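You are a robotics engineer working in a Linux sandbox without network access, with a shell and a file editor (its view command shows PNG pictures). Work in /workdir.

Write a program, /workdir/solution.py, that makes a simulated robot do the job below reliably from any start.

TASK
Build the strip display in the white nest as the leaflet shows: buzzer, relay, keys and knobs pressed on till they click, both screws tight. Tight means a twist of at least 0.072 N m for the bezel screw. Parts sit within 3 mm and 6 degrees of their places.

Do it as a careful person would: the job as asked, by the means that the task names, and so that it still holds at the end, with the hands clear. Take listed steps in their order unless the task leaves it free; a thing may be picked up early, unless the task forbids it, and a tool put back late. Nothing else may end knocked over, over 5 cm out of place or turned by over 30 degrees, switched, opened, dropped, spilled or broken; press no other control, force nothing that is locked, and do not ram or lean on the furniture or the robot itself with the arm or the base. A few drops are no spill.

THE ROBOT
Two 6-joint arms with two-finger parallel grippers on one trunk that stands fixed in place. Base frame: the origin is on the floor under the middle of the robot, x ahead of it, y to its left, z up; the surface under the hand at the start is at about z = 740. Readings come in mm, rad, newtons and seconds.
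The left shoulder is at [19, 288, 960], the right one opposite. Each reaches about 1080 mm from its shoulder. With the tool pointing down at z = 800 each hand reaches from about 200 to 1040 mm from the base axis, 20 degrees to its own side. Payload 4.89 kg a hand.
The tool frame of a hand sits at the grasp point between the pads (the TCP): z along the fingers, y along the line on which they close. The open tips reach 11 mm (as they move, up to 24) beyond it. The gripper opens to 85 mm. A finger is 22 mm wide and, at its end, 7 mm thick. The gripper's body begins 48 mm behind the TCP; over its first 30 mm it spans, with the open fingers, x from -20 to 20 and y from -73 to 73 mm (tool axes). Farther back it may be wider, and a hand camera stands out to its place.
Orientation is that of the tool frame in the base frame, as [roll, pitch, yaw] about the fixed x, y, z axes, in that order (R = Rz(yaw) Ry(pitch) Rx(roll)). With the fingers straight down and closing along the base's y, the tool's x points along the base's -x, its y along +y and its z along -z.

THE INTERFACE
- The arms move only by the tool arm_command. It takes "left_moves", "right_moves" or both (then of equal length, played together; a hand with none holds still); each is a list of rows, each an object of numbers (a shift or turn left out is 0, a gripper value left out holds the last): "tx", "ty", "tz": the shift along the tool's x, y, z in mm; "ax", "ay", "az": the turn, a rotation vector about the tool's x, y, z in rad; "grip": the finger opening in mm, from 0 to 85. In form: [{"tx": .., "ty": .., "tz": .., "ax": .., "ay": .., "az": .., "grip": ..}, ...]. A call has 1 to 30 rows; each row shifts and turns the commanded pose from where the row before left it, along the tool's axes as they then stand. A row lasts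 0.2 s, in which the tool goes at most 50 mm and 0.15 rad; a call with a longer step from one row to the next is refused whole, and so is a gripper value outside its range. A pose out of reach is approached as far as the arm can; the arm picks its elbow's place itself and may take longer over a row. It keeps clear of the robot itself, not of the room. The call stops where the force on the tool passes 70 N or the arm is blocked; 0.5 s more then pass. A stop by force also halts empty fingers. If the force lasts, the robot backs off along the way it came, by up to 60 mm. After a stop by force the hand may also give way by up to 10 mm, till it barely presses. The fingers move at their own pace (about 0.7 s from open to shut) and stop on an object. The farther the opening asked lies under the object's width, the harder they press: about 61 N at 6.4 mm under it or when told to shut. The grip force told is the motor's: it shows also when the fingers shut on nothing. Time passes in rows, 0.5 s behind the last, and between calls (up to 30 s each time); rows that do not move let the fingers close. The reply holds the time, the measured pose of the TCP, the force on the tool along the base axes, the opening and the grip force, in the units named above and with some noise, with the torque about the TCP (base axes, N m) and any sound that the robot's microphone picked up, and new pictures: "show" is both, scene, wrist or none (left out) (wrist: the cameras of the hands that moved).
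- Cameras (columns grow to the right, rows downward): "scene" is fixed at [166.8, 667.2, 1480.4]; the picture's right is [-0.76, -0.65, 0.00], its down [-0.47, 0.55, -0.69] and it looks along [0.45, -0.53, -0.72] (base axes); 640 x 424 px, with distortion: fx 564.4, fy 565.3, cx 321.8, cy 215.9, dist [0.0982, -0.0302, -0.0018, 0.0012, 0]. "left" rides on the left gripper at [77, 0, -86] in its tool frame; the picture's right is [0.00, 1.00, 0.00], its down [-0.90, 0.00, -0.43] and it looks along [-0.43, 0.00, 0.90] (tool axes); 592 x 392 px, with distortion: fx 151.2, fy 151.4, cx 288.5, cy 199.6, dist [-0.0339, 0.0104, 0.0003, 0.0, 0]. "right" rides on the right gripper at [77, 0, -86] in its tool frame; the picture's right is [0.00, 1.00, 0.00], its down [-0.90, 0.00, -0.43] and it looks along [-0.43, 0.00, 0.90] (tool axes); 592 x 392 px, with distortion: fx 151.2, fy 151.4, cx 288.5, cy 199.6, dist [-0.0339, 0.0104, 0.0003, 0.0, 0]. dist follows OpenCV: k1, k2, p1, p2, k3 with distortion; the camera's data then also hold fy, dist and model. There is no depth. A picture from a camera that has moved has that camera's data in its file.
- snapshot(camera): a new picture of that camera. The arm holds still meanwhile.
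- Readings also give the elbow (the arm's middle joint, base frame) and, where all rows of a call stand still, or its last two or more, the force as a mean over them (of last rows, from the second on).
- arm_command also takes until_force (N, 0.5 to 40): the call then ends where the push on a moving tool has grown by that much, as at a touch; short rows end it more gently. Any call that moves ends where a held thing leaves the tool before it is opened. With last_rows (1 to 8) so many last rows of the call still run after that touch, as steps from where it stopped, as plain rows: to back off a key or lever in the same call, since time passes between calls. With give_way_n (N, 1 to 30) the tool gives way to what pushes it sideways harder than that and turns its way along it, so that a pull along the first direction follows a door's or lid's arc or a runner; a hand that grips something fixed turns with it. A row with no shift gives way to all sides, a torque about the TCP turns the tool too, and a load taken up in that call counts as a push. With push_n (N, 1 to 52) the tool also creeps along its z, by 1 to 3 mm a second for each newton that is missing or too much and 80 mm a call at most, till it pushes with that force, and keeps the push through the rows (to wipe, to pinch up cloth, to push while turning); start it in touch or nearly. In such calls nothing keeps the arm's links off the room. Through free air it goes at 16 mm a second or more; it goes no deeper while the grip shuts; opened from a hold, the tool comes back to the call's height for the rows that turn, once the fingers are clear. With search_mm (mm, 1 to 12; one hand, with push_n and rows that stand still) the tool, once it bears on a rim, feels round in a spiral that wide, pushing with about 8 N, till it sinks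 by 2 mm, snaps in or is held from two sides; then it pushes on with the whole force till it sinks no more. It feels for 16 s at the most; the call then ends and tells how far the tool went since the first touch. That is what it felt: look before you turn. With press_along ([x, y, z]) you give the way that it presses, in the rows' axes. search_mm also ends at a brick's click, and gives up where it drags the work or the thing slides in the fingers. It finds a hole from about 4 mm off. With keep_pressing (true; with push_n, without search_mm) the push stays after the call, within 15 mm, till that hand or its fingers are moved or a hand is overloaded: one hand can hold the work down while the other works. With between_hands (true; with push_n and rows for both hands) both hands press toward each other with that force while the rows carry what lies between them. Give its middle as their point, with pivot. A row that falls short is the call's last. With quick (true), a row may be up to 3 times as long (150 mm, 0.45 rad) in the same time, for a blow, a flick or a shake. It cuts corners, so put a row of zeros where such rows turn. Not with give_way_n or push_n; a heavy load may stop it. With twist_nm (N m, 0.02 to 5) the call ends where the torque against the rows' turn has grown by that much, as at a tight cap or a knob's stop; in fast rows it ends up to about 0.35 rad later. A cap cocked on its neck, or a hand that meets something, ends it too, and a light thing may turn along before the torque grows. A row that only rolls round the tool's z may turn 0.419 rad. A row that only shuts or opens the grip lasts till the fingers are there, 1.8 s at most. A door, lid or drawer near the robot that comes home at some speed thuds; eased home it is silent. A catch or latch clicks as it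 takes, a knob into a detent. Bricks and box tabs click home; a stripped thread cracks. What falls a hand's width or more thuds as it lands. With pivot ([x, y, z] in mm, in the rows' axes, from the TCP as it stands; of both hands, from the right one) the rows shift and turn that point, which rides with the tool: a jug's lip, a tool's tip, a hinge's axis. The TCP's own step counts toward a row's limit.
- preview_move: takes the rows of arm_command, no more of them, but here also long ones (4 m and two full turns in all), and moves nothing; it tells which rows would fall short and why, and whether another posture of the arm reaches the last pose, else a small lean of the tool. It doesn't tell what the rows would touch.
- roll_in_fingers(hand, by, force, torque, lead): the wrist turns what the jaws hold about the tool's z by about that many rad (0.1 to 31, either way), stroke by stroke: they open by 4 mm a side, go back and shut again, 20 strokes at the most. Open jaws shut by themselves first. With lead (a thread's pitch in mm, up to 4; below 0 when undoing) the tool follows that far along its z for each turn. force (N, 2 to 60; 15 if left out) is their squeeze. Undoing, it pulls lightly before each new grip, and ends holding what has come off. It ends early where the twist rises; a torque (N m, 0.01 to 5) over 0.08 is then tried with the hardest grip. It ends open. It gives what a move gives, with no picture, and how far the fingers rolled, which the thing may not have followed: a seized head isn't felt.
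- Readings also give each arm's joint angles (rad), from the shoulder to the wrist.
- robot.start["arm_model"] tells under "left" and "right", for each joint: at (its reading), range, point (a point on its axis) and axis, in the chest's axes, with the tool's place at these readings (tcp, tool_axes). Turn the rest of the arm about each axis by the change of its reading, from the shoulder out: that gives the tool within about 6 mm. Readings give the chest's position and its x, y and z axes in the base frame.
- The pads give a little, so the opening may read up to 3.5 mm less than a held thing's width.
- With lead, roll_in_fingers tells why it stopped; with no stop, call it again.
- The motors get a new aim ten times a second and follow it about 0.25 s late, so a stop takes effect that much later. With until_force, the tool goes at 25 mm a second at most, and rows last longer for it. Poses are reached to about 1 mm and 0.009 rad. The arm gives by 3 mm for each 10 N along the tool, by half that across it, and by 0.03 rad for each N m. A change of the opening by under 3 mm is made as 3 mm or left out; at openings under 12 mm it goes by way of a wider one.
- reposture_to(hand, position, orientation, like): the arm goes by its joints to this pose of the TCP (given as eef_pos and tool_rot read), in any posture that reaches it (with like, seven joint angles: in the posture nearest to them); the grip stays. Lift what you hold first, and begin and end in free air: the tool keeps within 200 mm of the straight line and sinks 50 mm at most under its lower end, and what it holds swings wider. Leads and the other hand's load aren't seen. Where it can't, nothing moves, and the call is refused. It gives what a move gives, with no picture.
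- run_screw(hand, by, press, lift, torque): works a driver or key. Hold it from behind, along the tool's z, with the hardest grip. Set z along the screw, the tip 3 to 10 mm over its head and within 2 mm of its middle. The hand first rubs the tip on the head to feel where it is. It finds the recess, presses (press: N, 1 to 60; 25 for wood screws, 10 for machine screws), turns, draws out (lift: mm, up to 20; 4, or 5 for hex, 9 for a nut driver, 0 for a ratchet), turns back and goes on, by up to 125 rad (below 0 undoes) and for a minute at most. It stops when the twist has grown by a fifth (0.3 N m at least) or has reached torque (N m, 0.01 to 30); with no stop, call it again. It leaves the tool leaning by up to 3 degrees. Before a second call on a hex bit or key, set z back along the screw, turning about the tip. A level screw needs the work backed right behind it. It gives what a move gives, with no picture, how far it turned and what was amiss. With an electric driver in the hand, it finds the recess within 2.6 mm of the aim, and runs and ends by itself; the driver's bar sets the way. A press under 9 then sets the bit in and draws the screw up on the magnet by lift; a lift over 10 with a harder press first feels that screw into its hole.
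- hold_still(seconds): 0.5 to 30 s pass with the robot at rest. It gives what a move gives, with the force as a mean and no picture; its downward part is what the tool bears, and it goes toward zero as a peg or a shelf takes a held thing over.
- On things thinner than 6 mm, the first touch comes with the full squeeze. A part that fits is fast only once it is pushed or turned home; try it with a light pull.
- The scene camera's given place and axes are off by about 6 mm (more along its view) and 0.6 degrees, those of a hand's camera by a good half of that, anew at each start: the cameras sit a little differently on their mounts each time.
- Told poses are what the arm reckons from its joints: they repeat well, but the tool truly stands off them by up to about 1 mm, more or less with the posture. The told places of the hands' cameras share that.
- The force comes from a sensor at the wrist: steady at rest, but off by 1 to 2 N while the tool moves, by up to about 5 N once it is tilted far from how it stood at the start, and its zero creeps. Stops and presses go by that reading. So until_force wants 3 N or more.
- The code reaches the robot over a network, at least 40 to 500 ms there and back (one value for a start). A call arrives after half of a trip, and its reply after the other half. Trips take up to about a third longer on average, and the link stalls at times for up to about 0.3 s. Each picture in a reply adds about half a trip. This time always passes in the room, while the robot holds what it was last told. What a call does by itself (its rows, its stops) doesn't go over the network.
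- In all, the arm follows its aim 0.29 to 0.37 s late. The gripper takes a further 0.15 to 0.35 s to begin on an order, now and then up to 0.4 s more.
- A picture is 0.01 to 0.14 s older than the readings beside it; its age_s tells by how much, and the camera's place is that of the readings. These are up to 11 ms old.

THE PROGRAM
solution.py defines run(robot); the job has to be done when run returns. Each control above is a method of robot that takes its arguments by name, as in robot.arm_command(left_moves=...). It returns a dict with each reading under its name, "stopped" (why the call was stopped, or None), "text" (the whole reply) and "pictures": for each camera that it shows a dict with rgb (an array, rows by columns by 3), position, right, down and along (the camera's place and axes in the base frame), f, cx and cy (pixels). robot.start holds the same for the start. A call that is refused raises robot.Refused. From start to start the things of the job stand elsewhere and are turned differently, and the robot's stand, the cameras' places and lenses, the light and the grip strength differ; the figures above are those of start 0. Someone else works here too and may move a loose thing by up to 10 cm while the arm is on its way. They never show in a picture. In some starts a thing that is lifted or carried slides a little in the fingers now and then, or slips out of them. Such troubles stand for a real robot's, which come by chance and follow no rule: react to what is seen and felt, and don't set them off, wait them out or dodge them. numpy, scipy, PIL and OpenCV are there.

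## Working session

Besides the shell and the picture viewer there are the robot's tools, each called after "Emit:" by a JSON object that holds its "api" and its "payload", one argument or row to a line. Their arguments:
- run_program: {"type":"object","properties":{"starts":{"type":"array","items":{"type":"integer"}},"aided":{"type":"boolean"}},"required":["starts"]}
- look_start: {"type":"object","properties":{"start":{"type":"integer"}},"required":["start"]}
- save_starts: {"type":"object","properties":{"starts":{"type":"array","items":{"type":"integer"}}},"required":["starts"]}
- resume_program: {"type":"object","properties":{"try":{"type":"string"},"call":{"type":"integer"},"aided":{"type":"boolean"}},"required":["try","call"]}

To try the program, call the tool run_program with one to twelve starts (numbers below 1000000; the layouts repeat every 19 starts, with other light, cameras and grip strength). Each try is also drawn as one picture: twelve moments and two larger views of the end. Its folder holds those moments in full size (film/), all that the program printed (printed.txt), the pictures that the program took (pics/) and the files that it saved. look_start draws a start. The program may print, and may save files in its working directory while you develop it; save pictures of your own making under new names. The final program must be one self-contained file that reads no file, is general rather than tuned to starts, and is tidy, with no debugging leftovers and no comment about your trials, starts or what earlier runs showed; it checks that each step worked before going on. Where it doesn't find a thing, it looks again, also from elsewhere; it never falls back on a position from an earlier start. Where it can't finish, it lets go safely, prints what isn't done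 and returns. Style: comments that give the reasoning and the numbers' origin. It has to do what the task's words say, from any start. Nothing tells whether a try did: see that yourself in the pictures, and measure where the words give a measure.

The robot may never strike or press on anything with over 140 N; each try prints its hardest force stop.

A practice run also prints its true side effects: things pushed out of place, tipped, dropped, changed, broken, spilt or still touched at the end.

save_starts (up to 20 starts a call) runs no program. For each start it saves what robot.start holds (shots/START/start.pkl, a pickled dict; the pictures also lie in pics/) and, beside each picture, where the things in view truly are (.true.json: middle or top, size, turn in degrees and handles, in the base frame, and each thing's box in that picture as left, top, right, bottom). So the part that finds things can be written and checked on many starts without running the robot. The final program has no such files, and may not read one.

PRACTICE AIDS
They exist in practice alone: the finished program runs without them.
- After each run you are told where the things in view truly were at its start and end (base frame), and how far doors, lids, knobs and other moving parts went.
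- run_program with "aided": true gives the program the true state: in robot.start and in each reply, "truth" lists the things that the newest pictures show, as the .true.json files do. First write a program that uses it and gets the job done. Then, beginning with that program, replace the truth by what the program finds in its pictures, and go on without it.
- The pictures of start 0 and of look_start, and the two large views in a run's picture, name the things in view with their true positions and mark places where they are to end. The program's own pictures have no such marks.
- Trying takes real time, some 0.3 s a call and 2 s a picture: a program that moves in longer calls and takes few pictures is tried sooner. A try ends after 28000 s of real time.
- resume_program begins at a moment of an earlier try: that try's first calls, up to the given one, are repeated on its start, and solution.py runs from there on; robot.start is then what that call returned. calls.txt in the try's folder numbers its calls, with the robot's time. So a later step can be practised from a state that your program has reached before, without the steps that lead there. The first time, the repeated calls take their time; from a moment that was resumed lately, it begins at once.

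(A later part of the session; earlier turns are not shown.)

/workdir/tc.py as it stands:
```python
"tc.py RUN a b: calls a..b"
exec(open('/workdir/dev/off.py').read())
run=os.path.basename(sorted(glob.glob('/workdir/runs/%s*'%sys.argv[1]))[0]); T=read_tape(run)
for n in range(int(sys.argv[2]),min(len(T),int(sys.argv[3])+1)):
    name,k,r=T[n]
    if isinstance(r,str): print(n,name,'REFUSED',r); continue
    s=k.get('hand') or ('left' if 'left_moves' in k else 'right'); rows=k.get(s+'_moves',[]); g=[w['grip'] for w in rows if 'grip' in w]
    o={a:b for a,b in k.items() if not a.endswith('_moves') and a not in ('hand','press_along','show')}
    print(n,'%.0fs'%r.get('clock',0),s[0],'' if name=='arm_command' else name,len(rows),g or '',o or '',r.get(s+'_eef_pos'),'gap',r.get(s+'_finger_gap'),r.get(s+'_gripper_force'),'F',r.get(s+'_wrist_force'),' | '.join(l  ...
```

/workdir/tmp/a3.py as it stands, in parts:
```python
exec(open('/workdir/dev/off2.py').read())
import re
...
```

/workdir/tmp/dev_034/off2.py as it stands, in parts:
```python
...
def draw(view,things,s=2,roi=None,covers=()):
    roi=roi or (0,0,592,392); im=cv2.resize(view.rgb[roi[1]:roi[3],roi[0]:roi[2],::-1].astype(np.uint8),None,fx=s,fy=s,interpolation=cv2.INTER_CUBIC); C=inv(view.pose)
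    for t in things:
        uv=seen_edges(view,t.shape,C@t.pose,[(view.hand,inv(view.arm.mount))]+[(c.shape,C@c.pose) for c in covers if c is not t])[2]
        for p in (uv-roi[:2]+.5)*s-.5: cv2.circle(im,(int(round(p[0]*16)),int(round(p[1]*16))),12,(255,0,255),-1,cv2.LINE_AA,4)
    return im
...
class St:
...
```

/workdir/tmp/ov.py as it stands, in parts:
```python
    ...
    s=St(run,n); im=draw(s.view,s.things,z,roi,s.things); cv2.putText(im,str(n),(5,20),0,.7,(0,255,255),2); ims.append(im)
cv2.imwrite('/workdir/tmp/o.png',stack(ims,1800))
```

Emit:
{"api": "run_program", "payload": {
  "starts": [21,22,23,24,26,28,29,32]
}}

```text
start 21: the program ran to its end; ended at 1127 s after 426 calls; force stops 1, the hardest at 70 N; side effects: none; picture: runs/034_start21/film.png
truly, at the start (base frame, mm): rear housing middle [724.0, 285.0, 755.0], turned -94.0 degrees; circuit board middle [592.0, 273.0, 757.0], turned 99.0 degrees; orange spacer middle [484.0, 187.0, 745.0], turned -122.0 degrees; orange spacer middle [730.0, -36.0, 745.0], turned 152.0 degrees; orange spacer middle [641.0, -186.0, 745.0], turned 71.0 degrees; orange spacer middle [751.0, 105.0, 745.0], turned -109.0 degrees; screen module middle [490.0, -80.0, 744.0], turned 98.0 degrees; front bezel middle [490.0, 341.0, 752.0], turned -90.0 degrees; round buzzer middle [460.0, 87.0, 745.0], turned 73.0 degrees; yellow relay middle [431.0, -24.0, 745.0], turned -33.0 degrees; red key cap middle [445.0, -296.0, 745.0], turned 0.0 degrees; blue key cap middle [521.0, -170.0, 745.0], turned -62.0 degrees; white key cap middle [572.0, -1.0, 745.0], turned 164.0 degrees; bezel screw middle [528.0, -378.0, 743.0], turned -169.0 degrees; bezel screw middle [755.0, -66.0, 743.0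], turned 47.0 degrees; silver knob middle [459.0, -175.0, 747.0], turned 23.0 degrees
truly, at the end (base frame, mm): rear housing middle [635.0, 6.0, 767.0], turned -90.0 degrees; screen module middle [636.0, 18.0, 778.0], turned 90.0 degrees; front bezel middle [635.0, 0.0, 773.0], turned -90.0 degrees; bezel screw middle [635.0, -112.0, 779.0], turned 161.0 degrees; silver knob middle [635.0, -93.0, 793.0], turned -23.0 degrees; silver knob middle [636.0, 91.0, 793.0], turned 24.0 degrees
#297 Again, since stopped in row 1 (left hand): the force on the tool passed its limit at 70 N (the readings are from after the stop); 
#368 A screw is tight, at 0.09 N m.
#390 A screw is tight, at 0.12 N m.
#425 The strip display is built.

start 22: the program ran to its end; ended at 860 s after 345 calls; force stops 0; side effects: none; picture: runs/034_start22/film.png
truly, at the start (base frame, mm): rear housing middle [751.0, 226.0, 755.0], turned -169.0 degrees; circuit board middle [571.0, 199.0, 757.0], turned -97.0 degrees; orange spacer middle [491.0, 29.0, 745.0], turned 100.0 degrees; orange spacer middle [399.0, -167.0, 745.0], turned -153.0 degrees; orange spacer middle [409.0, -220.0, 745.0], turned -27.0 degrees; orange spacer middle [570.0, -284.0, 745.0], turned 54.0 degrees; screen module middle [481.0, -504.0, 744.0], turned -11.0 degrees; front bezel middle [419.0, 46.0, 752.0], turned 83.0 degrees; round buzzer middle [650.0, 149.0, 745.0], turned -162.0 degrees; yellow relay middle [502.0, -167.0, 745.0], turned -115.0 degrees; red key cap middle [397.0, -396.0, 745.0], turned -8.0 degrees; blue key cap middle [698.0, -47.0, 745.0], turned 83.0 degrees; white key cap middle [467.0, -277.0, 745.0], turned 128.0 degrees; bezel screw middle [516.0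, -282.0, 743.0], turned -114.0 degrees; bezel screw middle [492.0, -216.0, 743.0], turned 98.0 degrees; silver knob middle [670.0, 36.0, 747.0], turned -110.0 degrees
truly, at the end (base frame, mm): rear housing middle [585.0, -93.0, 767.0], turned -90.0 degrees; circuit board middle [585.0, -99.0, 778.0], turned -90.0 degrees; orange spacer middle [600.0, -132.0, 768.0], turned 32.0 degrees; orange spacer middle [570.0, -132.0, 768.0], turned 69.0 degrees; screen module middle [585.0, -80.0, 778.0], turned -90.0 degrees; front bezel middle [585.0, -100.0, 773.0], turned -90.0 degrees; red key cap middle [597.0, -149.0, 777.0], turned -137.0 degrees; blue key cap middle [573.0, -149.0, 777.0], turned -160.0 degrees; white key cap middle [585.0, -166.0, 777.0], turned -106.0 degrees; bezel screw middle [585.0, -211.0, 784.0], turned -74.0 degrees; bezel screw middle [585.0, 13.0, 784.0], turned 69.0 degrees; silver knob middle [670.0, 36.0, 747.0], turned -110.0 degrees; silver knob middle [400.0, -289.0, 747.0], turned -165.0 degrees
solution.py:935: RuntimeWarning: invalid value encountered in scalar divide
  overlap = np.minimum(model, covered)[close].sum() / np.maximum(model, covered)[close].sum()
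#326 Again, since the driver isn't where it was.
#328 Again, since the driver isn't where it was.
#330 Again, since the driver isn't where it was.
#332 Again, since the driver isn't where it was.
#334 Again, since the driver isn't where it was.
#336 Again, since the driver isn't where it was.
#338 Again, since the driver isn't where it was.
#340 Again, since the driver isn't where it was.
#342 Again, since the driver isn't where it was.
#344 Again, since the driver isn't where it was.
#344 Stopped, since it went wrong ten times. Not done: tightening the screws, and the 2 steps after it.

start 23: the program ran to its end; ended at 747 s after 263 calls; force stops 0; side effects: none; picture: runs/034_start23/film.png
truly, at the start (base frame, mm): rear housing middle [738.0, 308.0, 755.0], turned 97.0 degrees; circuit board middle [597.0, 230.0, 757.0], turned -86.0 degrees; orange spacer middle [748.0, 141.0, 745.0], turned -18.0 degrees; orange spacer middle [536.0, 85.0, 745.0], turned 159.0 degrees; orange spacer middle [743.0, -67.0, 745.0], turned -91.0 degrees; orange spacer middle [701.0, 112.0, 745.0], turned 39.0 degrees; screen module middle [482.0, -142.0, 744.0], turned -165.0 degrees; front bezel middle [509.0, 266.0, 752.0], turned -90.0 degrees; round buzzer middle [450.0, 215.0, 745.0], turned 145.0 degrees; yellow relay middle [531.0, 53.0, 745.0], turned -13.0 degrees; red key cap middle [558.0, -366.0, 745.0], turned -50.0 degrees; blue key cap middle [571.0, -163.0, 745.0], turned -31.0 degrees; white key cap middle [549.0, -35.0, 745.0], turned 132.0 degrees; bezel screw middle [569.0, -261.0, 743.0], turned 99.0 degrees; bezel screw middle [458.0, -251.0, 743.0], turned -55.0 degrees; silver knob middle [439.0, -38.0, 747.0], turned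 22.0 degrees
truly, at the end (base frame, mm): rear housing middle [635.0, -44.0, 767.0], turned -90.0 degrees; circuit board middle [634.0, -49.0, 778.0], turned -90.0 degrees; screen module middle [635.0, -30.0, 778.0], turned 90.0 degrees; front bezel middle [635.0, -49.0, 773.0], turned -90.0 degrees; red key cap middle [646.0, -99.0, 777.0], turned -150.0 degrees; blue key cap middle [622.0, -99.0, 777.0], turned 171.0 degrees; white key cap middle [634.0, -116.0, 777.0], turned -104.0 degrees; bezel screw middle [569.0, -261.0, 743.0], turned 99.0 degrees; bezel screw middle [458.0, -251.0, 743.0], turned -55.0 degrees; silver knob middle [439.0, -38.0, 747.0], turned 22.0 degrees; silver knob middle [530.0, -430.0, 747.0], turned 158.0 degrees
#253 Again, since the screw can't be gripped where it is.
#254 Again, since the screw can't be gripped where it is.
#255 Again, since the screw can't be gripped where it is.
#256 Again, since the screw can't be gripped where it is.
#257 Again, since the screw can't be gripped where it is.
#258 Again, since the screw can't be gripped where it is.
#259 Again, since the screw can't be gripped where it is.
#260 Again, since the screw can't be gripped where it is.
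#261 Again, since the screw can't be gripped where it is.
#262 Again, since the screw can't be gripped where it is.
#262 Stopped, since it went wrong ten times. Not done: the screw at -112, 0 mm from the strip's middle, and the 4 steps after it.

start 24: the program ran to its end; ended at 866 s after 301 calls; force stops 0; side effects: none; picture: runs/034_start24/film.png
truly, at the start (base frame, mm): rear housing middle [699.0, 401.0, 755.0], turned 102.0 degrees; circuit board middle [583.0, 426.0, 757.0], turned -83.0 degrees; orange spacer middle [523.0, 192.0, 745.0], turned 117.0 degrees; orange spacer middle [434.0, 211.0, 745.0], turned 101.0 degrees; orange spacer middle [431.0, -8.0, 745.0], turned -141.0 degrees; orange spacer middle [508.0, -264.0, 745.0], turned 119.0 degrees; screen module middle [741.0, 40.0, 744.0], turned 106.0 degrees; front bezel middle [503.0, 439.0, 752.0], turned -90.0 degrees; round buzzer middle [454.0, 164.0, 745.0], turned 118.0 degrees; yellow relay middle [518.0, 274.0, 745.0], turned 35.0 degrees; red key cap middle [739.0, 230.0, 745.0], turned -52.0 degrees; blue key cap middle [494.0, 85.0, 745.0], turned 158.0 degrees; white key cap middle [470.0, -2.0, 745.0], turned 17.0 degrees; bezel screw middle [551.0, 150.0, 743.0], turned -69.0 degrees; bezel screw middle [407.0, 127.0, 743.0], turned -146.0 degrees; silver knob middle [538.0, 26.0, 747.0], turned 164.0 degrees
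truly, at the end (base frame, mm): rear housing middle [635.0, 106.0, 767.0], turned -90.0 degrees; circuit board middle [635.0, 101.0, 778.0], turned -90.0 degrees; screen module middle [636.0, 119.0, 778.0], turned 90.0 degrees; front bezel middle [636.0, 101.0, 773.0], turned -90.0 degrees; red key cap middle [647.0, 51.0, 777.0], turned 77.0 degrees; blue key cap middle [623.0, 51.0, 777.0], turned -44.0 degrees; white key cap middle [635.0, 34.0, 777.0], turned 169.0 degrees; bezel screw middle [635.0, 212.0, 784.0], turned -161.0 degrees; bezel screw middle [635.0, -12.0, 784.0], turned 115.0 degrees; silver knob middle [538.0, 26.0, 747.0], turned 164.0 degrees; silver knob middle [445.0, -245.0, 747.0], turned -114.0 degrees
#300 Stopped, since no hand can take the driver to the screws. Not done: tightening the screws, and the 2 steps after it.

start 26: the program ran to its end; ended at 1023 s after 401 calls; force stops 0; side effects: none; picture: runs/034_start26/film.png
truly, at the start (base frame, mm): rear housing middle [639.0, 82.0, 755.0], turned -91.0 degrees; circuit board middle [538.0, 257.0, 757.0], turned -88.0 degrees; orange spacer middle [363.0, 89.0, 745.0], turned 60.0 degrees; orange spacer middle [403.0, -46.0, 745.0], turned 171.0 degrees; orange spacer middle [434.0, -187.0, 745.0], turned -31.0 degrees; orange spacer middle [470.0, 83.0, 745.0], turned -8.0 degrees; screen module middle [555.0, -280.0, 744.0], turned 174.0 degrees; front bezel middle [383.0, 280.0, 752.0], turned -98.0 degrees; round buzzer middle [653.0, 342.0, 745.0], turned 1.0 degrees; yellow relay middle [411.0, 71.0, 745.0], turned -10.0 degrees; red key cap middle [370.0, -108.0, 745.0], turned 68.0 degrees; blue key cap middle [463.0, 123.0, 745.0],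 turned -101.0 degrees; white key cap middle [395.0, -166.0, 745.0], turned -46.0 degrees; bezel screw middle [456.0, -93.0, 743.0], turned -146.0 degrees; bezel screw middle [474.0, -251.0, 743.0], turned -5.0 degrees; silver knob middle [353.0, -39.0, 747.0], turned 17.0 degrees
truly, at the end (base frame, mm): rear housing middle [535.0, -44.0, 767.0], turned -90.0 degrees; circuit board middle [535.0, -50.0, 778.0], turned -90.0 degrees; orange spacer middle [550.0, -82.0, 768.0], turned 28.0 degrees; orange spacer middle [550.0, 20.0, 768.0], turned 170.0 degrees; orange spacer middle [520.0, 20.0, 768.0], turned -23.0 degrees; screen module middle [535.0, -31.0, 778.0], turned 90.0 degrees; front bezel middle [535.0, -49.0, 773.0], turned -90.0 degrees; round buzzer middle [535.0, 2.0, 768.0], turned -90.0 degrees; yellow relay middle [535.0, -23.0, 768.0], turned 88.0 degrees; red key cap middle [547.0, -100.0, 777.0], turned -107.0 degrees; blue key cap middle [523.0, -100.0, 777.0], turned 89.0 degrees; white key cap middle [535.0, -117.0, 777.0], turned 165.0 degrees; bezel screw middle [535.0, 62.0, 779.0], turned -53.0 degrees; silver knob middle [536.0, 42.0, 793.0], turned 1.0 degrees; silver knob middle [535.0, -142.0, 793.0], turned -148.0 degrees
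#91 Again, since the arm fell short of its aim.
#344 A screw is tight, at 0.10 N m.
#366 A screw is tight, at 0.10 N m.
#400 The strip display is built.

start 28: the program ran to its end; ended at 1250 s after 441 calls; force stops 0; side effects: none; picture: runs/034_start28/film.png
truly, at the start (base frame, mm): rear housing middle [706.0, 244.0, 755.0], turned -81.0 degrees; circuit board middle [586.0, 293.0, 757.0], turned -87.0 degrees; orange spacer middle [721.0, 10.0, 745.0], turned 118.0 degrees; orange spacer middle [429.0, 198.0, 745.0], turned 12.0 degrees; orange spacer middle [521.0, -65.0, 745.0], turned 80.0 degrees; orange spacer middle [437.0, -41.0, 745.0], turned 80.0 degrees; screen module middle [615.0, -489.0, 744.0], turned -139.0 degrees; front bezel middle [501.0, 152.0, 752.0], turned -84.0 degrees; round buzzer middle [518.0, -24.0, 745.0], turned 99.0 degrees; yellow relay middle [434.0, 5.0, 745.0], turned -76.0 degrees; red key cap middle [645.0, -346.0, 745.0], turned -141.0 degrees; blue key cap middle [482.0, -233.0, 745.0], turned 107.0 degrees; white key cap middle [525.0, -266.0, 745.0], turned -133.0 degrees; bezel screw middle [492.0, -108.0, 743.0], turned -128.0 degrees; bezel screw middle [659.0, -300.0, 743.0], turned 29.0 degrees; silver knob middle [447.0, -154.0, 747.0], turned -103.0 degrees
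truly, at the end (base frame, mm): rear housing middle [635.0, -94.0, 767.0], turned -90.0 degrees; circuit board middle [634.0, -99.0, 778.0], turned -91.0 degrees; screen module middle [635.0, -80.0, 778.0], turned -90.0 degrees; front bezel middle [635.0, -99.0, 773.0], turned -90.0 degrees; red key cap middle [646.0, -149.0, 777.0], turned 104.0 degrees; bezel screw middle [635.0, -212.0, 779.0], turned 153.0 degrees; silver knob middle [634.0, -191.0, 793.0], turned -118.0 degrees; silver knob middle [635.0, -7.0, 793.0], turned -140.0 degrees
#366 A screw is tight, at 0.08 N m.
#406 A screw is tight, at 0.07 N m.
#440 The strip display is built.

start 29: the program ran to its end; ended at 363 s after 111 calls; force stops 0; side effects: none; picture: runs/034_start29/film.png
truly, at the start (base frame, mm): rear housing middle [640.0, 418.0, 755.0], turned -101.0 degrees; circuit board middle [550.0, 320.0, 757.0], turned -89.0 degrees; orange spacer middle [686.0, -21.0, 745.0], turned 131.0 degrees; orange spacer middle [697.0, -58.0, 745.0], turned 151.0 degrees; orange spacer middle [371.0, 204.0, 745.0], turned -159.0 degrees; orange spacer middle [661.0, 27.0, 745.0], turned 175.0 degrees; screen module middle [503.0, -430.0, 744.0], turned -28.0 degrees; front bezel middle [447.0, 194.0, 752.0], turned -93.0 degrees; round buzzer middle [400.0, -38.0, 745.0], turned -66.0 degrees; yellow relay middle [479.0, 13.0, 745.0], turned -164.0 degrees; red key cap middle [492.0, -172.0, 745.0], turned 1.0 degrees; blue key cap middle [594.0, -392.0, 745.0], turned 136.0 degrees; white key cap middle [351.0, 135.0, 745.0], turned 66.0 degrees; bezel screw middle [547.0, -223.0, 743.0], turned 80.0 degrees; bezel screw middle [515.0, -105.0, 743.0], turned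 -123.0 degrees; silver knob middle [451.0, -58.0, 747.0], turned -96.0 degrees
truly, at the end (base frame, mm): rear housing middle [640.0, 375.0, 755.0], turned 90.0 degrees; circuit board middle [550.0, 320.0, 757.0], turned -89.0 degrees; orange spacer middle [686.0, -21.0, 745.0], turned 131.0 degrees; orange spacer middle [697.0, -58.0, 745.0], turned 151.0 degrees; orange spacer middle [371.0, 204.0, 745.0], turned -159.0 degrees; orange spacer middle [661.0, 27.0, 745.0], turned 175.0 degrees; screen module middle [503.0, -430.0, 744.0], turned -28.0 degrees; front bezel middle [447.0, 194.0, 752.0], turned -93.0 degrees; round buzzer middle [400.0, -38.0, 745.0], turned -66.0 degrees; yellow relay middle [479.0, 13.0, 745.0], turned -164.0 degrees; red key cap middle [492.0, -172.0, 745.0], turned 1.0 degrees; blue key cap middle [594.0, -392.0, 745.0], turned 136.0 degrees; white key cap middle [351.0, 135.0, 745.0], turned 66.0 degrees; bezel screw middle [515.0, -105.0, 743.0], turned -123.0 degrees; silver knob middle [451.0, -58.0, 747.0], turned -96.0 degrees; silver knob middle [469.0, -115.0, 747.0], turned -52.0 degrees
#39 Again, since the housing has slid in the fingers.
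#41 Again, since no clear way.
#53 Again, since the housing has slid in the fingers.
#55 Again, since no clear way.
#67 Again, since the housing has slid in the fingers.
#69 Again, since no clear way.
#81 Again, since the housing has slid in the fingers.
#83 Again, since no clear way.
#93 Again, since the housing has left the fingers.
#104 Again, since the housing has slid in the fingers.
#104 Stopped, since it went wrong ten times. Not done: the housing at 0, 0 mm from the strip's middle, and the 17 steps after it.
#106 Again, since no clear way.

start 32: the program ran to its end; ended at 523 s after 191 calls; force stops 0; side effects: none; picture: runs/034_start32/film.png
truly, at the start (base frame, mm): rear housing middle [542.0, 277.0, 755.0], turned -67.0 degrees; circuit board middle [429.0, 357.0, 757.0], turned -88.0 degrees; orange spacer middle [586.0, 21.0, 745.0], turned 29.0 degrees; orange spacer middle [537.0, -106.0, 745.0], turned 68.0 degrees; orange spacer middle [244.0, 382.0, 745.0], turned 121.0 degrees; orange spacer middle [327.0, -58.0, 745.0], turned -69.0 degrees; screen module middle [311.0, -358.0, 744.0], turned -15.0 degrees; front bezel middle [304.0, 313.0, 752.0], turned -93.0 degrees; round buzzer middle [244.0, 228.0, 745.0], turned 18.0 degrees; yellow relay middle [247.0, 48.0, 745.0], turned 104.0 degrees; red key cap middle [375.0, -255.0, 745.0], turned -29.0 degrees; blue key cap middle [498.0, -15.0, 745.0], turned 140.0 degrees; white key cap middle [349.0, 120.0, 745.0], turned 148.0 degrees; bezel screw middle [280.0, -32.0, 743.0], turned -160.0 degrees; bezel screw middle [241.0, -276.0, 743.0], turned -67.0 degrees; silver knob middle [549.0, -38.0, 747.0], turned 138.0 degrees
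truly, at the end (base frame, mm): 
#109 Again, since the arm fell short of its aim.
#171 Again, since the red key isn't where it was.
#173 Again, since the red key isn't where it was.
#175 Again, since the red key isn't where it was.
#177 Again, since the red key isn't where it was.
#179 Again, since the red key isn't where it was.
#181 Again, since the red key isn't where it was.
#183 Again, since the red key isn't where it was.
#185 Again, since the red key isn't where it was.
#187 Again, since the red key isn't where it was.
#189 Again, since the red key isn't where it was.
#189 Stopped, since it went wrong ten times. Not done: the red key at 50, 12 mm from the strip's middle, and the 13 steps after it.
```

```bash
cd /workdir; ./lg 034_start21 278 312 150; python3 tc.py 034_start21 290 299 220
```

```text
#278 take screw [0. 0.] 0.72
#281 table -0.2881189899524088 True [-0.5 -2.2 0.5]
#283 gap 8.9 9.0 [-0.3 -2. -0.3]
#285 work [ 0.44 -1.5 -0.04] 6.6 0.92 144
#287 at [-0.18 -0.17 -1.67] [-0.2 0.4 0.1]
#290 work [-0.29 -0.76 0.19] -0.2 0.98 451
#290 inspect screw [-0.59 -0.84 1.11] [-55.68 -3.44 0.28] 0.8 74
#290 STEP the screw at 112, 0 mm from the strip's middle 767.3
#291 find screw (([ 521.05, -370.5 , 741.88]), ([ 0.64, -0.75, 0.16])) 0.78
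#291 plan screw None
#291 plan screw ('left', 4.0, (6.6))
#294 take screw [0. 0.] 0.59
#297 Again, since stopped in row 1 (left hand): the force on the tool passed its limit at 70 N (the readings are from after the stop); the commanded p
#299 find screw (([ 517.33, -382.13, 741.88]), ([ 0.19, -0.97, 0.16])) 0.87
#299 plan screw None
#299 plan screw ('right', 2, (4.4))
#300 take screw [0. 0.] 0.78
#303 gap 20.0 21.161676997264834 [0.1 0.6 0.7]
#306 down screw [-0.54 -0. -0.1 ] [-0.2 1.1 0.5]
#308 find screw (([ 459.52, -341.56, 741.88]), ([ 0.01, -0.99, 0.16])) 0.87
#308 plan screw ('right', 0.0, (4.2))
#309 take screw [0. 0.] 0.8
#312 table -0.2881189899524088 True [-1.5 -0.1 1.5]
290 767s l  4   [576.5, -82.0, 820.8] gap 84.8 0.1 F [-0.4, 0.2, -0.7] 
291 774s l  22   [483.2, -350.2, 785.9] gap 84.8 0.1 F [-0.4, -0.3, 0.0] 
292 783s l  30   [548.9, 130.1, 1023.6] gap 84.8 0.1 F [-0.3, -0.4, -0.8] 
293 784s l  4   [560.0, 210.4, 1043.1] gap 84.8 0.0 F [-0.6, -0.6, -1.1] 
294 788s l  16 [18.0]  [516.9, -369.9, 782.6] gap 17.6 0.1 F [-0.4, 0.4, -0.5] 
295 789s l  1   [517.3, -369.8, 780.8] gap 17.6 0.1 F [-0.7, -0.1, -0.2] 
296 792s l  8  {'until_force': 6} [517.3, -370.5, 763.8] gap 17.6 0.0 F [-0.8, -0.2, -0.1] 
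297 793s l  1 [0.0]  [518.3, -371.9, 768.0] gap 0.0 40.6 F [-0.9, 0.1, -1.0] stopped in row 1 (left hand): the force on the tool passed its limit at 70 N (the readings are from after the stop); the commanded pose is now the measured one
298 800s l  28   [330.7, 698.9, 1102.6] gap 0.0 41.0 F [-0.2, -0.5, -1.1] 
299 805s r  23   [498.0, -327.3, 793.7] gap 84.8 0.1 F [0.0, 0.5, 0.3] 
```

```bash
cd /workdir && grep -hE "first|  screw |twist" runs/034_start{21,26,28}/log.txt | sed 's/  */ /g' | cut -c1-150; ./lg 034_start22 322 329; ./lg 034_start23 250 254;  ./lg 034_start24 297 301; ./lg 034_start29 30 44; ./lg 034_start32 160 174
```

```text
#336 first 0.12
#341 screw None True 0.01 0.05600000000000001 [ 0. 0.5 -4.6] [-1.07 0.64 -9.15] 926.5
#347 twist 0.053000000000000005 0.0 [ 0.1 0.4 -3.5]
#356 first 0.11
#361 screw None True 0.022 0.09000000000000001 [-0.1 0.9 -5. ] [-0.17 0.85 -9.15] 982.1
#367 twist 0.085 -0.01 [-0.2 0.6 -3.5]
#376 first 0.14
#381 screw None True 0.0 0.11199999999999999 [ 0. 0.3 -4.9] [-0.08 -0.15 -9.25] 1031.3
#389 twist 0.12199999999999998 -0.02 [-0.1 0.4 -3.4]
#310 first 0.06
#315 screw None True 0.01 0.019999999999999997 [-0.5 0.6 -5.3] [ -1.86 0.05 -12.14] 820.1
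#321 twist 0.029999999999999995 -0.03 [ 0.2 0.3 -3.5]
#330 first 0.07
#335 screw None True -0.028000000000000004 0.072 [-0.4 0.4 -5.2] [ -1.68 0.71 -11.84] 877.0
#343 twist 0.101 -0.03 [-0.4 0.4 -3.8]
#352 first 0.12
#357 screw None True 0.006 0.082 [ 0.1 0.4 -5. ] [ -0.75 0.19 -12.58] 928.1
#365 twist 0.1 -0.04 [ 0.1 0.5 -3.5]
#312 first 0.07
#317 screw None True 0.012 0.039999999999999994 [ 0.6 -0.3 -5.2] [ 0.38 -0.11 -8.87] 866.5
#323 twist 0.034999999999999996 0.0 [ 0.3 -0.3 -3.5]
#332 first 0.08
#337 screw None True 0.01 0.05 [ 0.8 -0.4 -5.4] [ 0.67 -0.06 -9.04] 950.5
#343 twist 0.049 -0.01 [ 0.4 -0.5 -4. ]
#352 first 0.1
#357 screw None True 0.002 0.08 [ 0.3 -0.1 -5.2] [ 0.77 0.69 -9.18] 1030.5
#365 twist 0.081 0.0 [ 0.4 -0.1 -4.1]
#374 first 0.09
#379 screw None True 0.002 0.06200000000000001 [ 0.4 -0.6 -5.8] [-0.31 0.11 -9.12] 1085.8
#385 twist 0.06600000000000002 -0.01 [ 0.3 -0.3 -4.3]
#394 first 0.1
#399 screw None True 0.0 0.06999999999999999 [ 0.5 -0.1 -5.9] [-0.48 0. -9.31] 1143.4
#405 twist 0.074 -0.01 [ 0.5 0. -4.1]
#324 work [ 0.23 -0.26 0.34] 1.1 0.94 453
#324 inspect screw [-0.37 0.4 -0.34] [20.69 1.34 0.07] 0.74 78
#324 STEP tightening the screws 818.5
#325 driver [ 713.05 -387.81 745. ] 0.4
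#326 Again, since the driver isn't where it was.
#327 driver [ 712.94 -387.82 745. ] 0.4
#328 Again, since the driver isn't where it was.
#329 driver [ 712.82 -387.75 745. ] 0.4
#252 inspect bezel [0.33 0.06 0.38] [-4.69 4.26 -1.33] 0.94 915
#252 STEP the screw at -112, 0 mm from the strip's middle 690.3
#253 find screw (([684.55, -53.3 , 741.88]), ([-0.1 , -0.98, 0.16])) 0.58
#253 plan screw None
#253 plan screw None
#253 Again, since the screw can't be gripped where it is.
#254 find screw (([684.16, -62.37, 741.88]), ([-0.09, 0.98, 0.16])) 0.5
#254 plan screw None
#254 plan screw None
#254 Again, since the screw can't be gripped where it is.
#299 work [0.02 0.85 0.1 ] -3.8 0.98 420
#299 inspect screw [-0.29 0.16 -0.46] [-26.82 -5.4 0.16] 0.87 84
#299 STEP tightening the screws 856.0
#300 driver [ 649.34 -135.99 745. ] 0.9272727272727272
#300 plan driver ('left', 0.0, (3.7))
#300 plan driver ('right', 0.0, (2.1))
#300 Stopped, since no hand can take the driver to the screws. Not done: tightening the screws, and the 2 steps after it.
#31 calibration left [-0.88 -1.36 -1.66] [ 4.77 -1.01 1.86] [-0.39 0.09 0. ] 0.39999999999997726 0.9965546942291128 5
#32 room [('block', 677.0, -197.0), ('driver', 690.0, -157.0), ('leaflet', 944.0, 179.0), ('bezel', 447.0, 194.0), ('board', 551.0
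#32 STEP the housing at 0, 0 mm from the strip's middle 109.6
#33 find housing [0.82 0.58] 0.88
#33 plan housing ('left', 0.0, (3.2))
#34 take housing [-0.27 0.51] 0.9
#37 gap 50.8 50.5 [ 0. -0.5 0.7]
#39 work [ 0.2 0.29 -0.03] -0.5 0.92 104
#39 load housing 0 [-2.34 1.47 0.15] [ 1.21 46.79 -22.19] 0.45 284
#39 load housing 4 [-1.85 0. 0.38] [ 1.04 58.05 -6.35] 0.35 324
#39 load housing 8 [-1.27 -0.1 0.77] [ -1.76 72.2 -19.42] 0.46 329
#39 load housing 12 [-1.26 -0.73 -2.99] [ 3.45 69.72 -5.9 ] 0.38 323
#39 Again, since the housing has slid in the fingers.
#41 Again, since no clear way.
#44 down housing [ 0.54 -0.75 -2.9 ] [-0.4 -0.4 3.6]
#160 take red key [ 1.65 -1.68] 0.95
#163 table -0.12630580108566392 True [-0.7 -2.8 3.5]
#165 gap 9.9 11.0 [-0.8 -2.5 2.8]
#168 down red key [0.08 0.33 4.46] [ 1.1 -0.6 3.6]
#170 find red key (([320.46, 20.38, 740. ]), ([ 0., -0., 1.])) 0.77
#170 top red key 1.39
#170 plan red key ('right', 0.0, (2.1))
#171 take red key [-0.83 5.59] 0.96
#171 Again, since the red key isn't where it was.
#172 find red key (([320.19, 20.3 , 740. ]), ([ 0., -0., 1.])) 0.8
#172 top red key 1.46
#172 plan red key ('right', 0.0, (2.1))
#173 take red key [-0.71 5.77] 0.97
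#173 Again, since the red key isn't where it was.
#174 find red key (([320.21, 20.32, 740. ]), ([ 0., -0., 1.])) 0.78
#174 top red key 1.42
#174 plan red key ('right', 0.0, (2.1))
```

```bash
cd /workdir && cat > tmp/pics.py <<'E'
"pics.py run:call:x0,y0,x1,y1:zoom ... -> tmp/o.png with model overlay (append :r for raw)"
exec(open('/workdir/dev/off2.py').read())
ims=[]
for a in sys.argv[1:]:
    f=a.split(':'); s=St(f[0],int(f[1])); roi=tuple(map(int,f[2].split(','))) if len(f)>2 and f[2] else None; z=float(f[3]) if len(f)>3 else 1
    im=draw(s.view,[] if f[-1]=='r' else s.things,z,roi,s.things); cv2.putText(im,f[0][4:]+':'+f[1],(4,16),0,.55,(0,255,255),2); ims.append(im)
rows=[[]]
for im in ims:
    if sum(i.shape[1] for i in rows[-1])+im.shape[1]>1800: rows.append([])
    rows[-1].append(im)
W=max(sum(i.shape[1] for i in r) for r in rows); out=[]
for r in rows:
    H=max(i.shape[0] for i in r); r=np.hstack([np.pad(i,((0,H-i.shape[0]),(0,0),(0,0))) for i in r]); out.append(np.pad(r,((0,0),(0,W-r.shape[1]),(0,0))))
cv2.imwrite('/workdir/tmp/o.png',np.vstack(out))
E
rm -f tmp/o.png; python3 tmp/pics.py 034_start22:325:200,70,400,270:2.5 034_start23:253:180,70,420,270:2.5 034_start29:39:100,40,500,330:1.7 034_start32:160:220,130,380,290:3 034_start32:170:220,80,380,240:3 034_start32:171:220,130,380,290:3
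```

```text
(no output)
```

View /workdir/tmp/o.png

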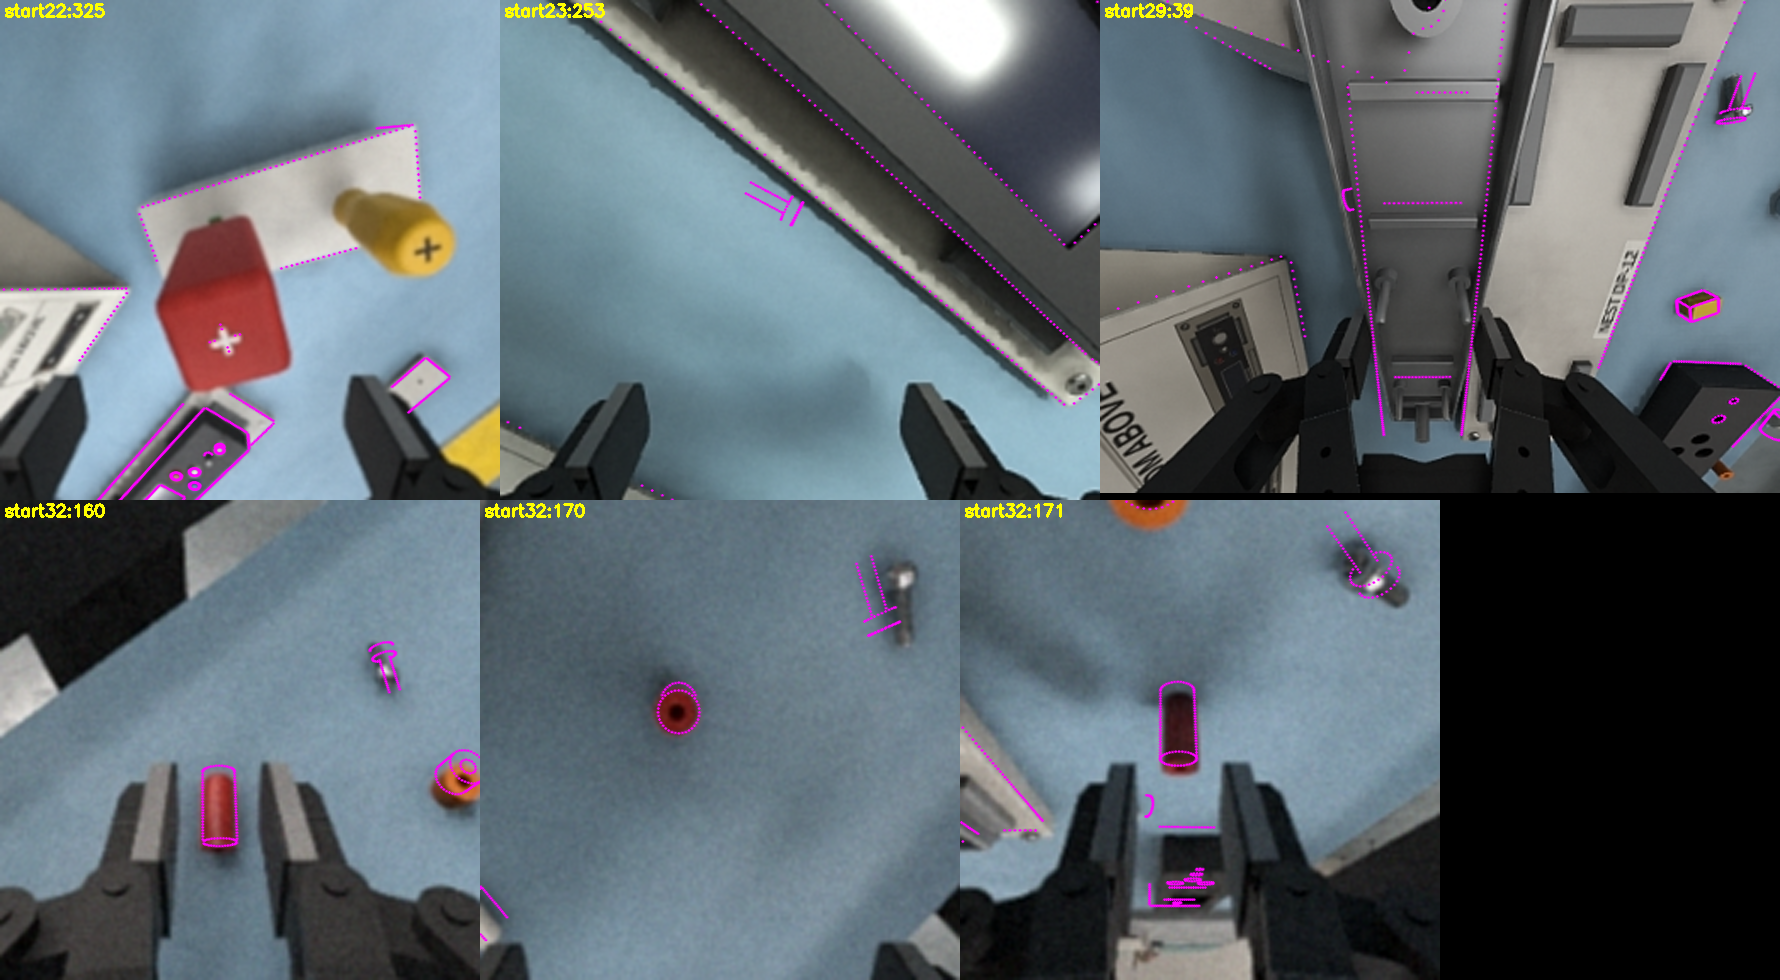

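```bash
cd /workdir && ./lg 034_start32 95 169 140 | grep -v -E "work|plan"; python3 tc.py 034_start32 106 110 130; python3 tc.py 034_start32 157 171 110; python3 tc.py 034_start26 89 92 130; ./lg 034_start26 84 93;  python3 tc.py 034_start29 36 40 110;  ./lg 034_start29 45 111 | grep -E "load housing 0|down|Again|gap"
```

```text
#95 gap 12.8 13 [ 0.3 0. -0.4]
#99 at [-0.32 -0.34 1.1 ] [ 0.7 -0.6 0.5]
#100 push 33 False [-2.9 0.4 32.3] 789.5 
#105 push 30 False [-1.9 -0.3 30.9] 797.0 
#107 push 50 True [ 1. -4.1 49.8] 795.9 
#108 pressed True -0.10009108454892157 [-0.1 0.1 4.3]
#109 Again, since the arm fell short of its aim.
#112 inspect relay [-3.02 -2.73 5.93] [-35.31 0.27 24.16] 0.88 210
#112 STEP the red key at 50, 12 mm from the strip's middle 296.2
#113 find red key (([ 384.81, -261.14, 745.5 ]), ([-0.88, 0.47, -0. ])) 0.99
#114 bore 0.54 72.0878766484733 True
#115 take red key [ 2.61 -0.27] 0.89
#118 gap 10.9 11.0 [-0.2 -0.1 0.7]
#121 down red key [ 0.68 -0.51 0.1 ] [-0.4 0.3 0.2]
#123 find red key (([ 308.91, -150.53, 745.5 ]), ([0.7 , 0.71, 0. ])) 0.99
#124 bore -0.02 71.57321658767682 True
#125 bore -0.06 126.59258623310461 True
#126 take red key [1.29 0.67] 0.75
#129 gap 10.9 11.0 [-0.6 -0.4 0.3]
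#132 down red key [-0.48 -0.28 -0.2 ] [-0.4 -0.5 0.3]
#134 find red key (([ 383.83, -189.86, 745.5 ]), ([-0.04, 1. , 0. ])) 0.98
#136 bore 0.01 71.84122159197716 True
#137 bore 0.78 96.5702024171959 True
#138 take red key [-0.83 1.5 ] 0.91
#141 gap 10.9 11.0 [-0.5 -0.4 0.2]
#144 down red key [0.49 0.12 0.02] [ 0.3 -0.3 0.6]
#146 find red key (([ 318.69, -155.37, 745.5 ]), ([-0.01, 1. , 0. ])) 0.99
#147 bore -0.01 72.29036371169002 True
#148 bore -0.03 72.26408158282788 True
#149 take red key [-1.43 -0.16] 0.8
#152 gap 11.2 11.0 [-0.4 -0.7 0.4]
#155 down red key [-0.18 0.29 -0.12] [ 0.2 -0.4 -0.1]
#157 find red key (([ 286.26, -128.71, 745.5 ]), ([-0.7 , 0.71, 0. ])) 1.0
#158 bore 0.02 127.61933968820597 True
#159 bore -0.53 96.45348766184043 True
#160 take red key [ 1.65 -1.68] 0.95
#163 table -0.12630580108566392 True [-0.7 -2.8 3.5]
#165 gap 9.9 11.0 [-0.8 -2.5 2.8]
#168 down red key [0.08 0.33 4.46] [ 1.1 -0.6 3.6]
106 281s l  4  {'until_force': 5} [433.5, 28.7, 798.0] gap 0.0 49.5 F [0.9, -0.7, 0.4] stopped in row 2 (left hand): the force on the tool changed by as much as was asked; the commanded pose now lies on the row's line
107 283s l  8  {'push_n': 50} [433.4, 28.9, 796.3] gap 0.0 50.1 F [1.0, -4.1, 49.8] heard: snap
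108 284s l  4  {'until_force': 5} [433.7, 28.8, 796.8] gap 0.0 50.0 F [-0.1, 0.1, 4.3] stopped in row 1 (left hand): the force on the tool changed by as much as was asked; the commanded pose now lies on the row's line
109 285s l  3   [431.0, 31.7, 797.7] gap 0.0 43.2 F [0.9, -1.0, -0.7] 
110 290s l  19   [326.3, 695.2, 1095.8] gap 0.0 43.7 F [1.3, -0.7, -0.7] 
157 424s r  11 [85.0]  [290.9, -63.3, 796.4] gap 85.1 0.1 F [0.0, -1.4, 0.1] 
158 429s r  17   [272.7, -109.0, 829.3] gap 85.1 0.1 F [-0.6, 1.1, -1.3] 
159 435s r  25   [268.5, -117.4, 798.5] gap 85.1 0.1 F [0.1, -1.9, 1.8] 
160 442s r  29 [22.0]  [292.2, -135.1, 783.4] gap 22.1 0.1 F [-1.1, -2.6, 3.0] 
161 442s r  1   [293.4, -136.8, 781.2] gap 22.1 0.0 F [-1.2, -2.8, 2.8] 
162 444s r  6  {'until_force': 6} [293.6, -136.8, 767.1] gap 22.1 0.0 F [-1.0, -2.7, 2.6] 
163 446s r  6  {'until_force': 5} [293.4, -136.8, 762.4] gap 22.1 0.0 F [-0.7, -2.8, 3.5] stopped in row 6 (right hand): the force on the tool changed by as much as was asked; the commanded pose now l
164 447s r  1   [293.5, -136.7, 763.6] gap 22.1 0.2 F [-0.9, -2.7, 2.5] 
165 449s r  1 [4.0]  [293.6, -136.7, 763.6] gap 9.9 38.0 F [-0.8, -2.5, 2.8] 
166 450s r  2   [293.8, -136.8, 779.6] gap 9.9 38.2 F [-0.8, -2.8, 1.7] 
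167 456s r  23   [319.5, 1.7, 784.8] gap 9.9 38.5 F [1.1, -1.0, 2.8] 
168 459s r  15  {'until_force': 6.0} [320.2, 2.0, 775.1] gap 9.9 38.1 F [1.1, -0.6, 3.6] stopped in row 11 (right hand): the force on the tool changed by as much as was asked; the commanded pose now 
169 460s r  1 [22.0]  [320.1, 2.0, 775.1] gap 22.4 0.1 F [0.7, -0.9, 3.0] 
170 463s r  12 [85.0]  [286.7, 66.6, 804.8] gap 84.8 0.1 F [0.0, -0.6, 0.4] 
171 466s r  7 [22.0]  [320.4, 2.6, 791.0] gap 22.4 0.0 F [0.6, -0.5, 2.8] 
89 239s l  8  {'push_n': 50} [534.6, -22.8, 796.3] gap 0.0 50.8 F [-1.7, 1.2, 50.7] heard: snap
90 240s l  4  {'until_force': 5} [535.3, -23.0, 796.7] gap 0.0 50.6 F [-0.3, 0.0, 5.2] stopped in row 1 (left hand): the force on the tool changed by as much as was asked; the commanded pose now lies on the row's line
91 241s l  3   [533.2, -21.4, 796.7] gap 0.0 49.1 F [0.9, -0.9, 2.6] 
92 246s l  20   [331.1, 702.9, 1092.1] gap 0.0 48.8 F [0.1, 0.7, -0.2] 
#87 push 30 False [-0.5 0.8 30.2] 797.0 
#89 push 50 True [-1.7 1.2 50.7] 795.9 
#90 pressed True -0.1987310503811841 [-0.3 0. 5.2]
#91 Again, since the arm fell short of its aim.
36 132s l  8  {'until_force': 6} [639.0, 411.4, 765.6] gap 60.8 0.1 F [0.2, -0.2, 0.8] 
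37 135s l  1 [45.0]  [638.9, 411.4, 765.8] gap 50.8 45.3 F [0.0, -0.5, 0.7] 
38 136s l  2   [638.9, 411.2, 782.2] gap 50.8 45.7 F [-0.3, -0.3, -2.0] 
39 144s l  30   [666.6, -1.9, 804.4] gap 50.8 46.5 F [-2.5, 0.9, 18.2] 
40 146s l  2   [665.4, -0.8, 815.6] gap 50.8 47.4 F [0.1, -0.7, -2.0] 
#50 gap 50.8 50.5 [-1.2 -0.7 1.4]
#53 load housing 0 [-1.44 1.22 -0.87] [ 1.8 35.1 -11.68] 0.48 282
#53 Again, since the housing has slid in the fingers.
#55 Again, since no clear way.
#58 down housing [ 0.11 -0.07 7.4 ] [ 0. -0.4 5.1]
#64 gap 50.8 50.5 [-3.2 -0.8 8.3]
#67 load housing 0 [-1.86 1.07 -0.99] [ 0.52 38.19 -15.6 ] 0.44 282
#67 Again, since the housing has slid in the fingers.
#69 Again, since no clear way.
#72 down housing [-0.96 -0.43 -3.3 ] [0.1 0.4 2.1]
#78 gap 50.8 50.5 [ 0. -0.7 0.7]
#81 load housing 0 [-2.04 1.01 -0.67] [ -0.03 41.32 -15.05] 0.44 284
#81 Again, since the housing has slid in the fingers.
#83 Again, since no clear way.
#86 down housing [-1.31 -1.28 -2. ] [-0.2 0.9 1.7]
#92 gap 50.8 50.5 [ 0. -1. 0.4]
#93 Again, since the housing has left the fingers.
#101 gap 50.8 50.5 [-0.7 -0.1 0.7]
#104 load housing 0 [-2.11 0.5 -0. ] [ 0.95 34.51 -9.19] 0.43 286
#104 Again, since the housing has slid in the fingers.
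#106 Again, since no clear way.
#109 down housing [ 0.54 -0.5 -1.5 ] [0.4 0.5 2.5]
```

```bash
cd /workdir && rm -f tmp/o.png; python3 tmp/pics.py 034_start32:158:250,130,350,260:4 034_start32:159:250,130,350,260:4 034_start32:170:250,100,350,200:4:r 034_start32:171:250,160,350,260:4:r 034_start29:53:100,40,500,330:1.5 034_start29:67:100,40,500,330:1.5 034_start29:81:100,40,500,330:1.5
```

```text
(no output)
```

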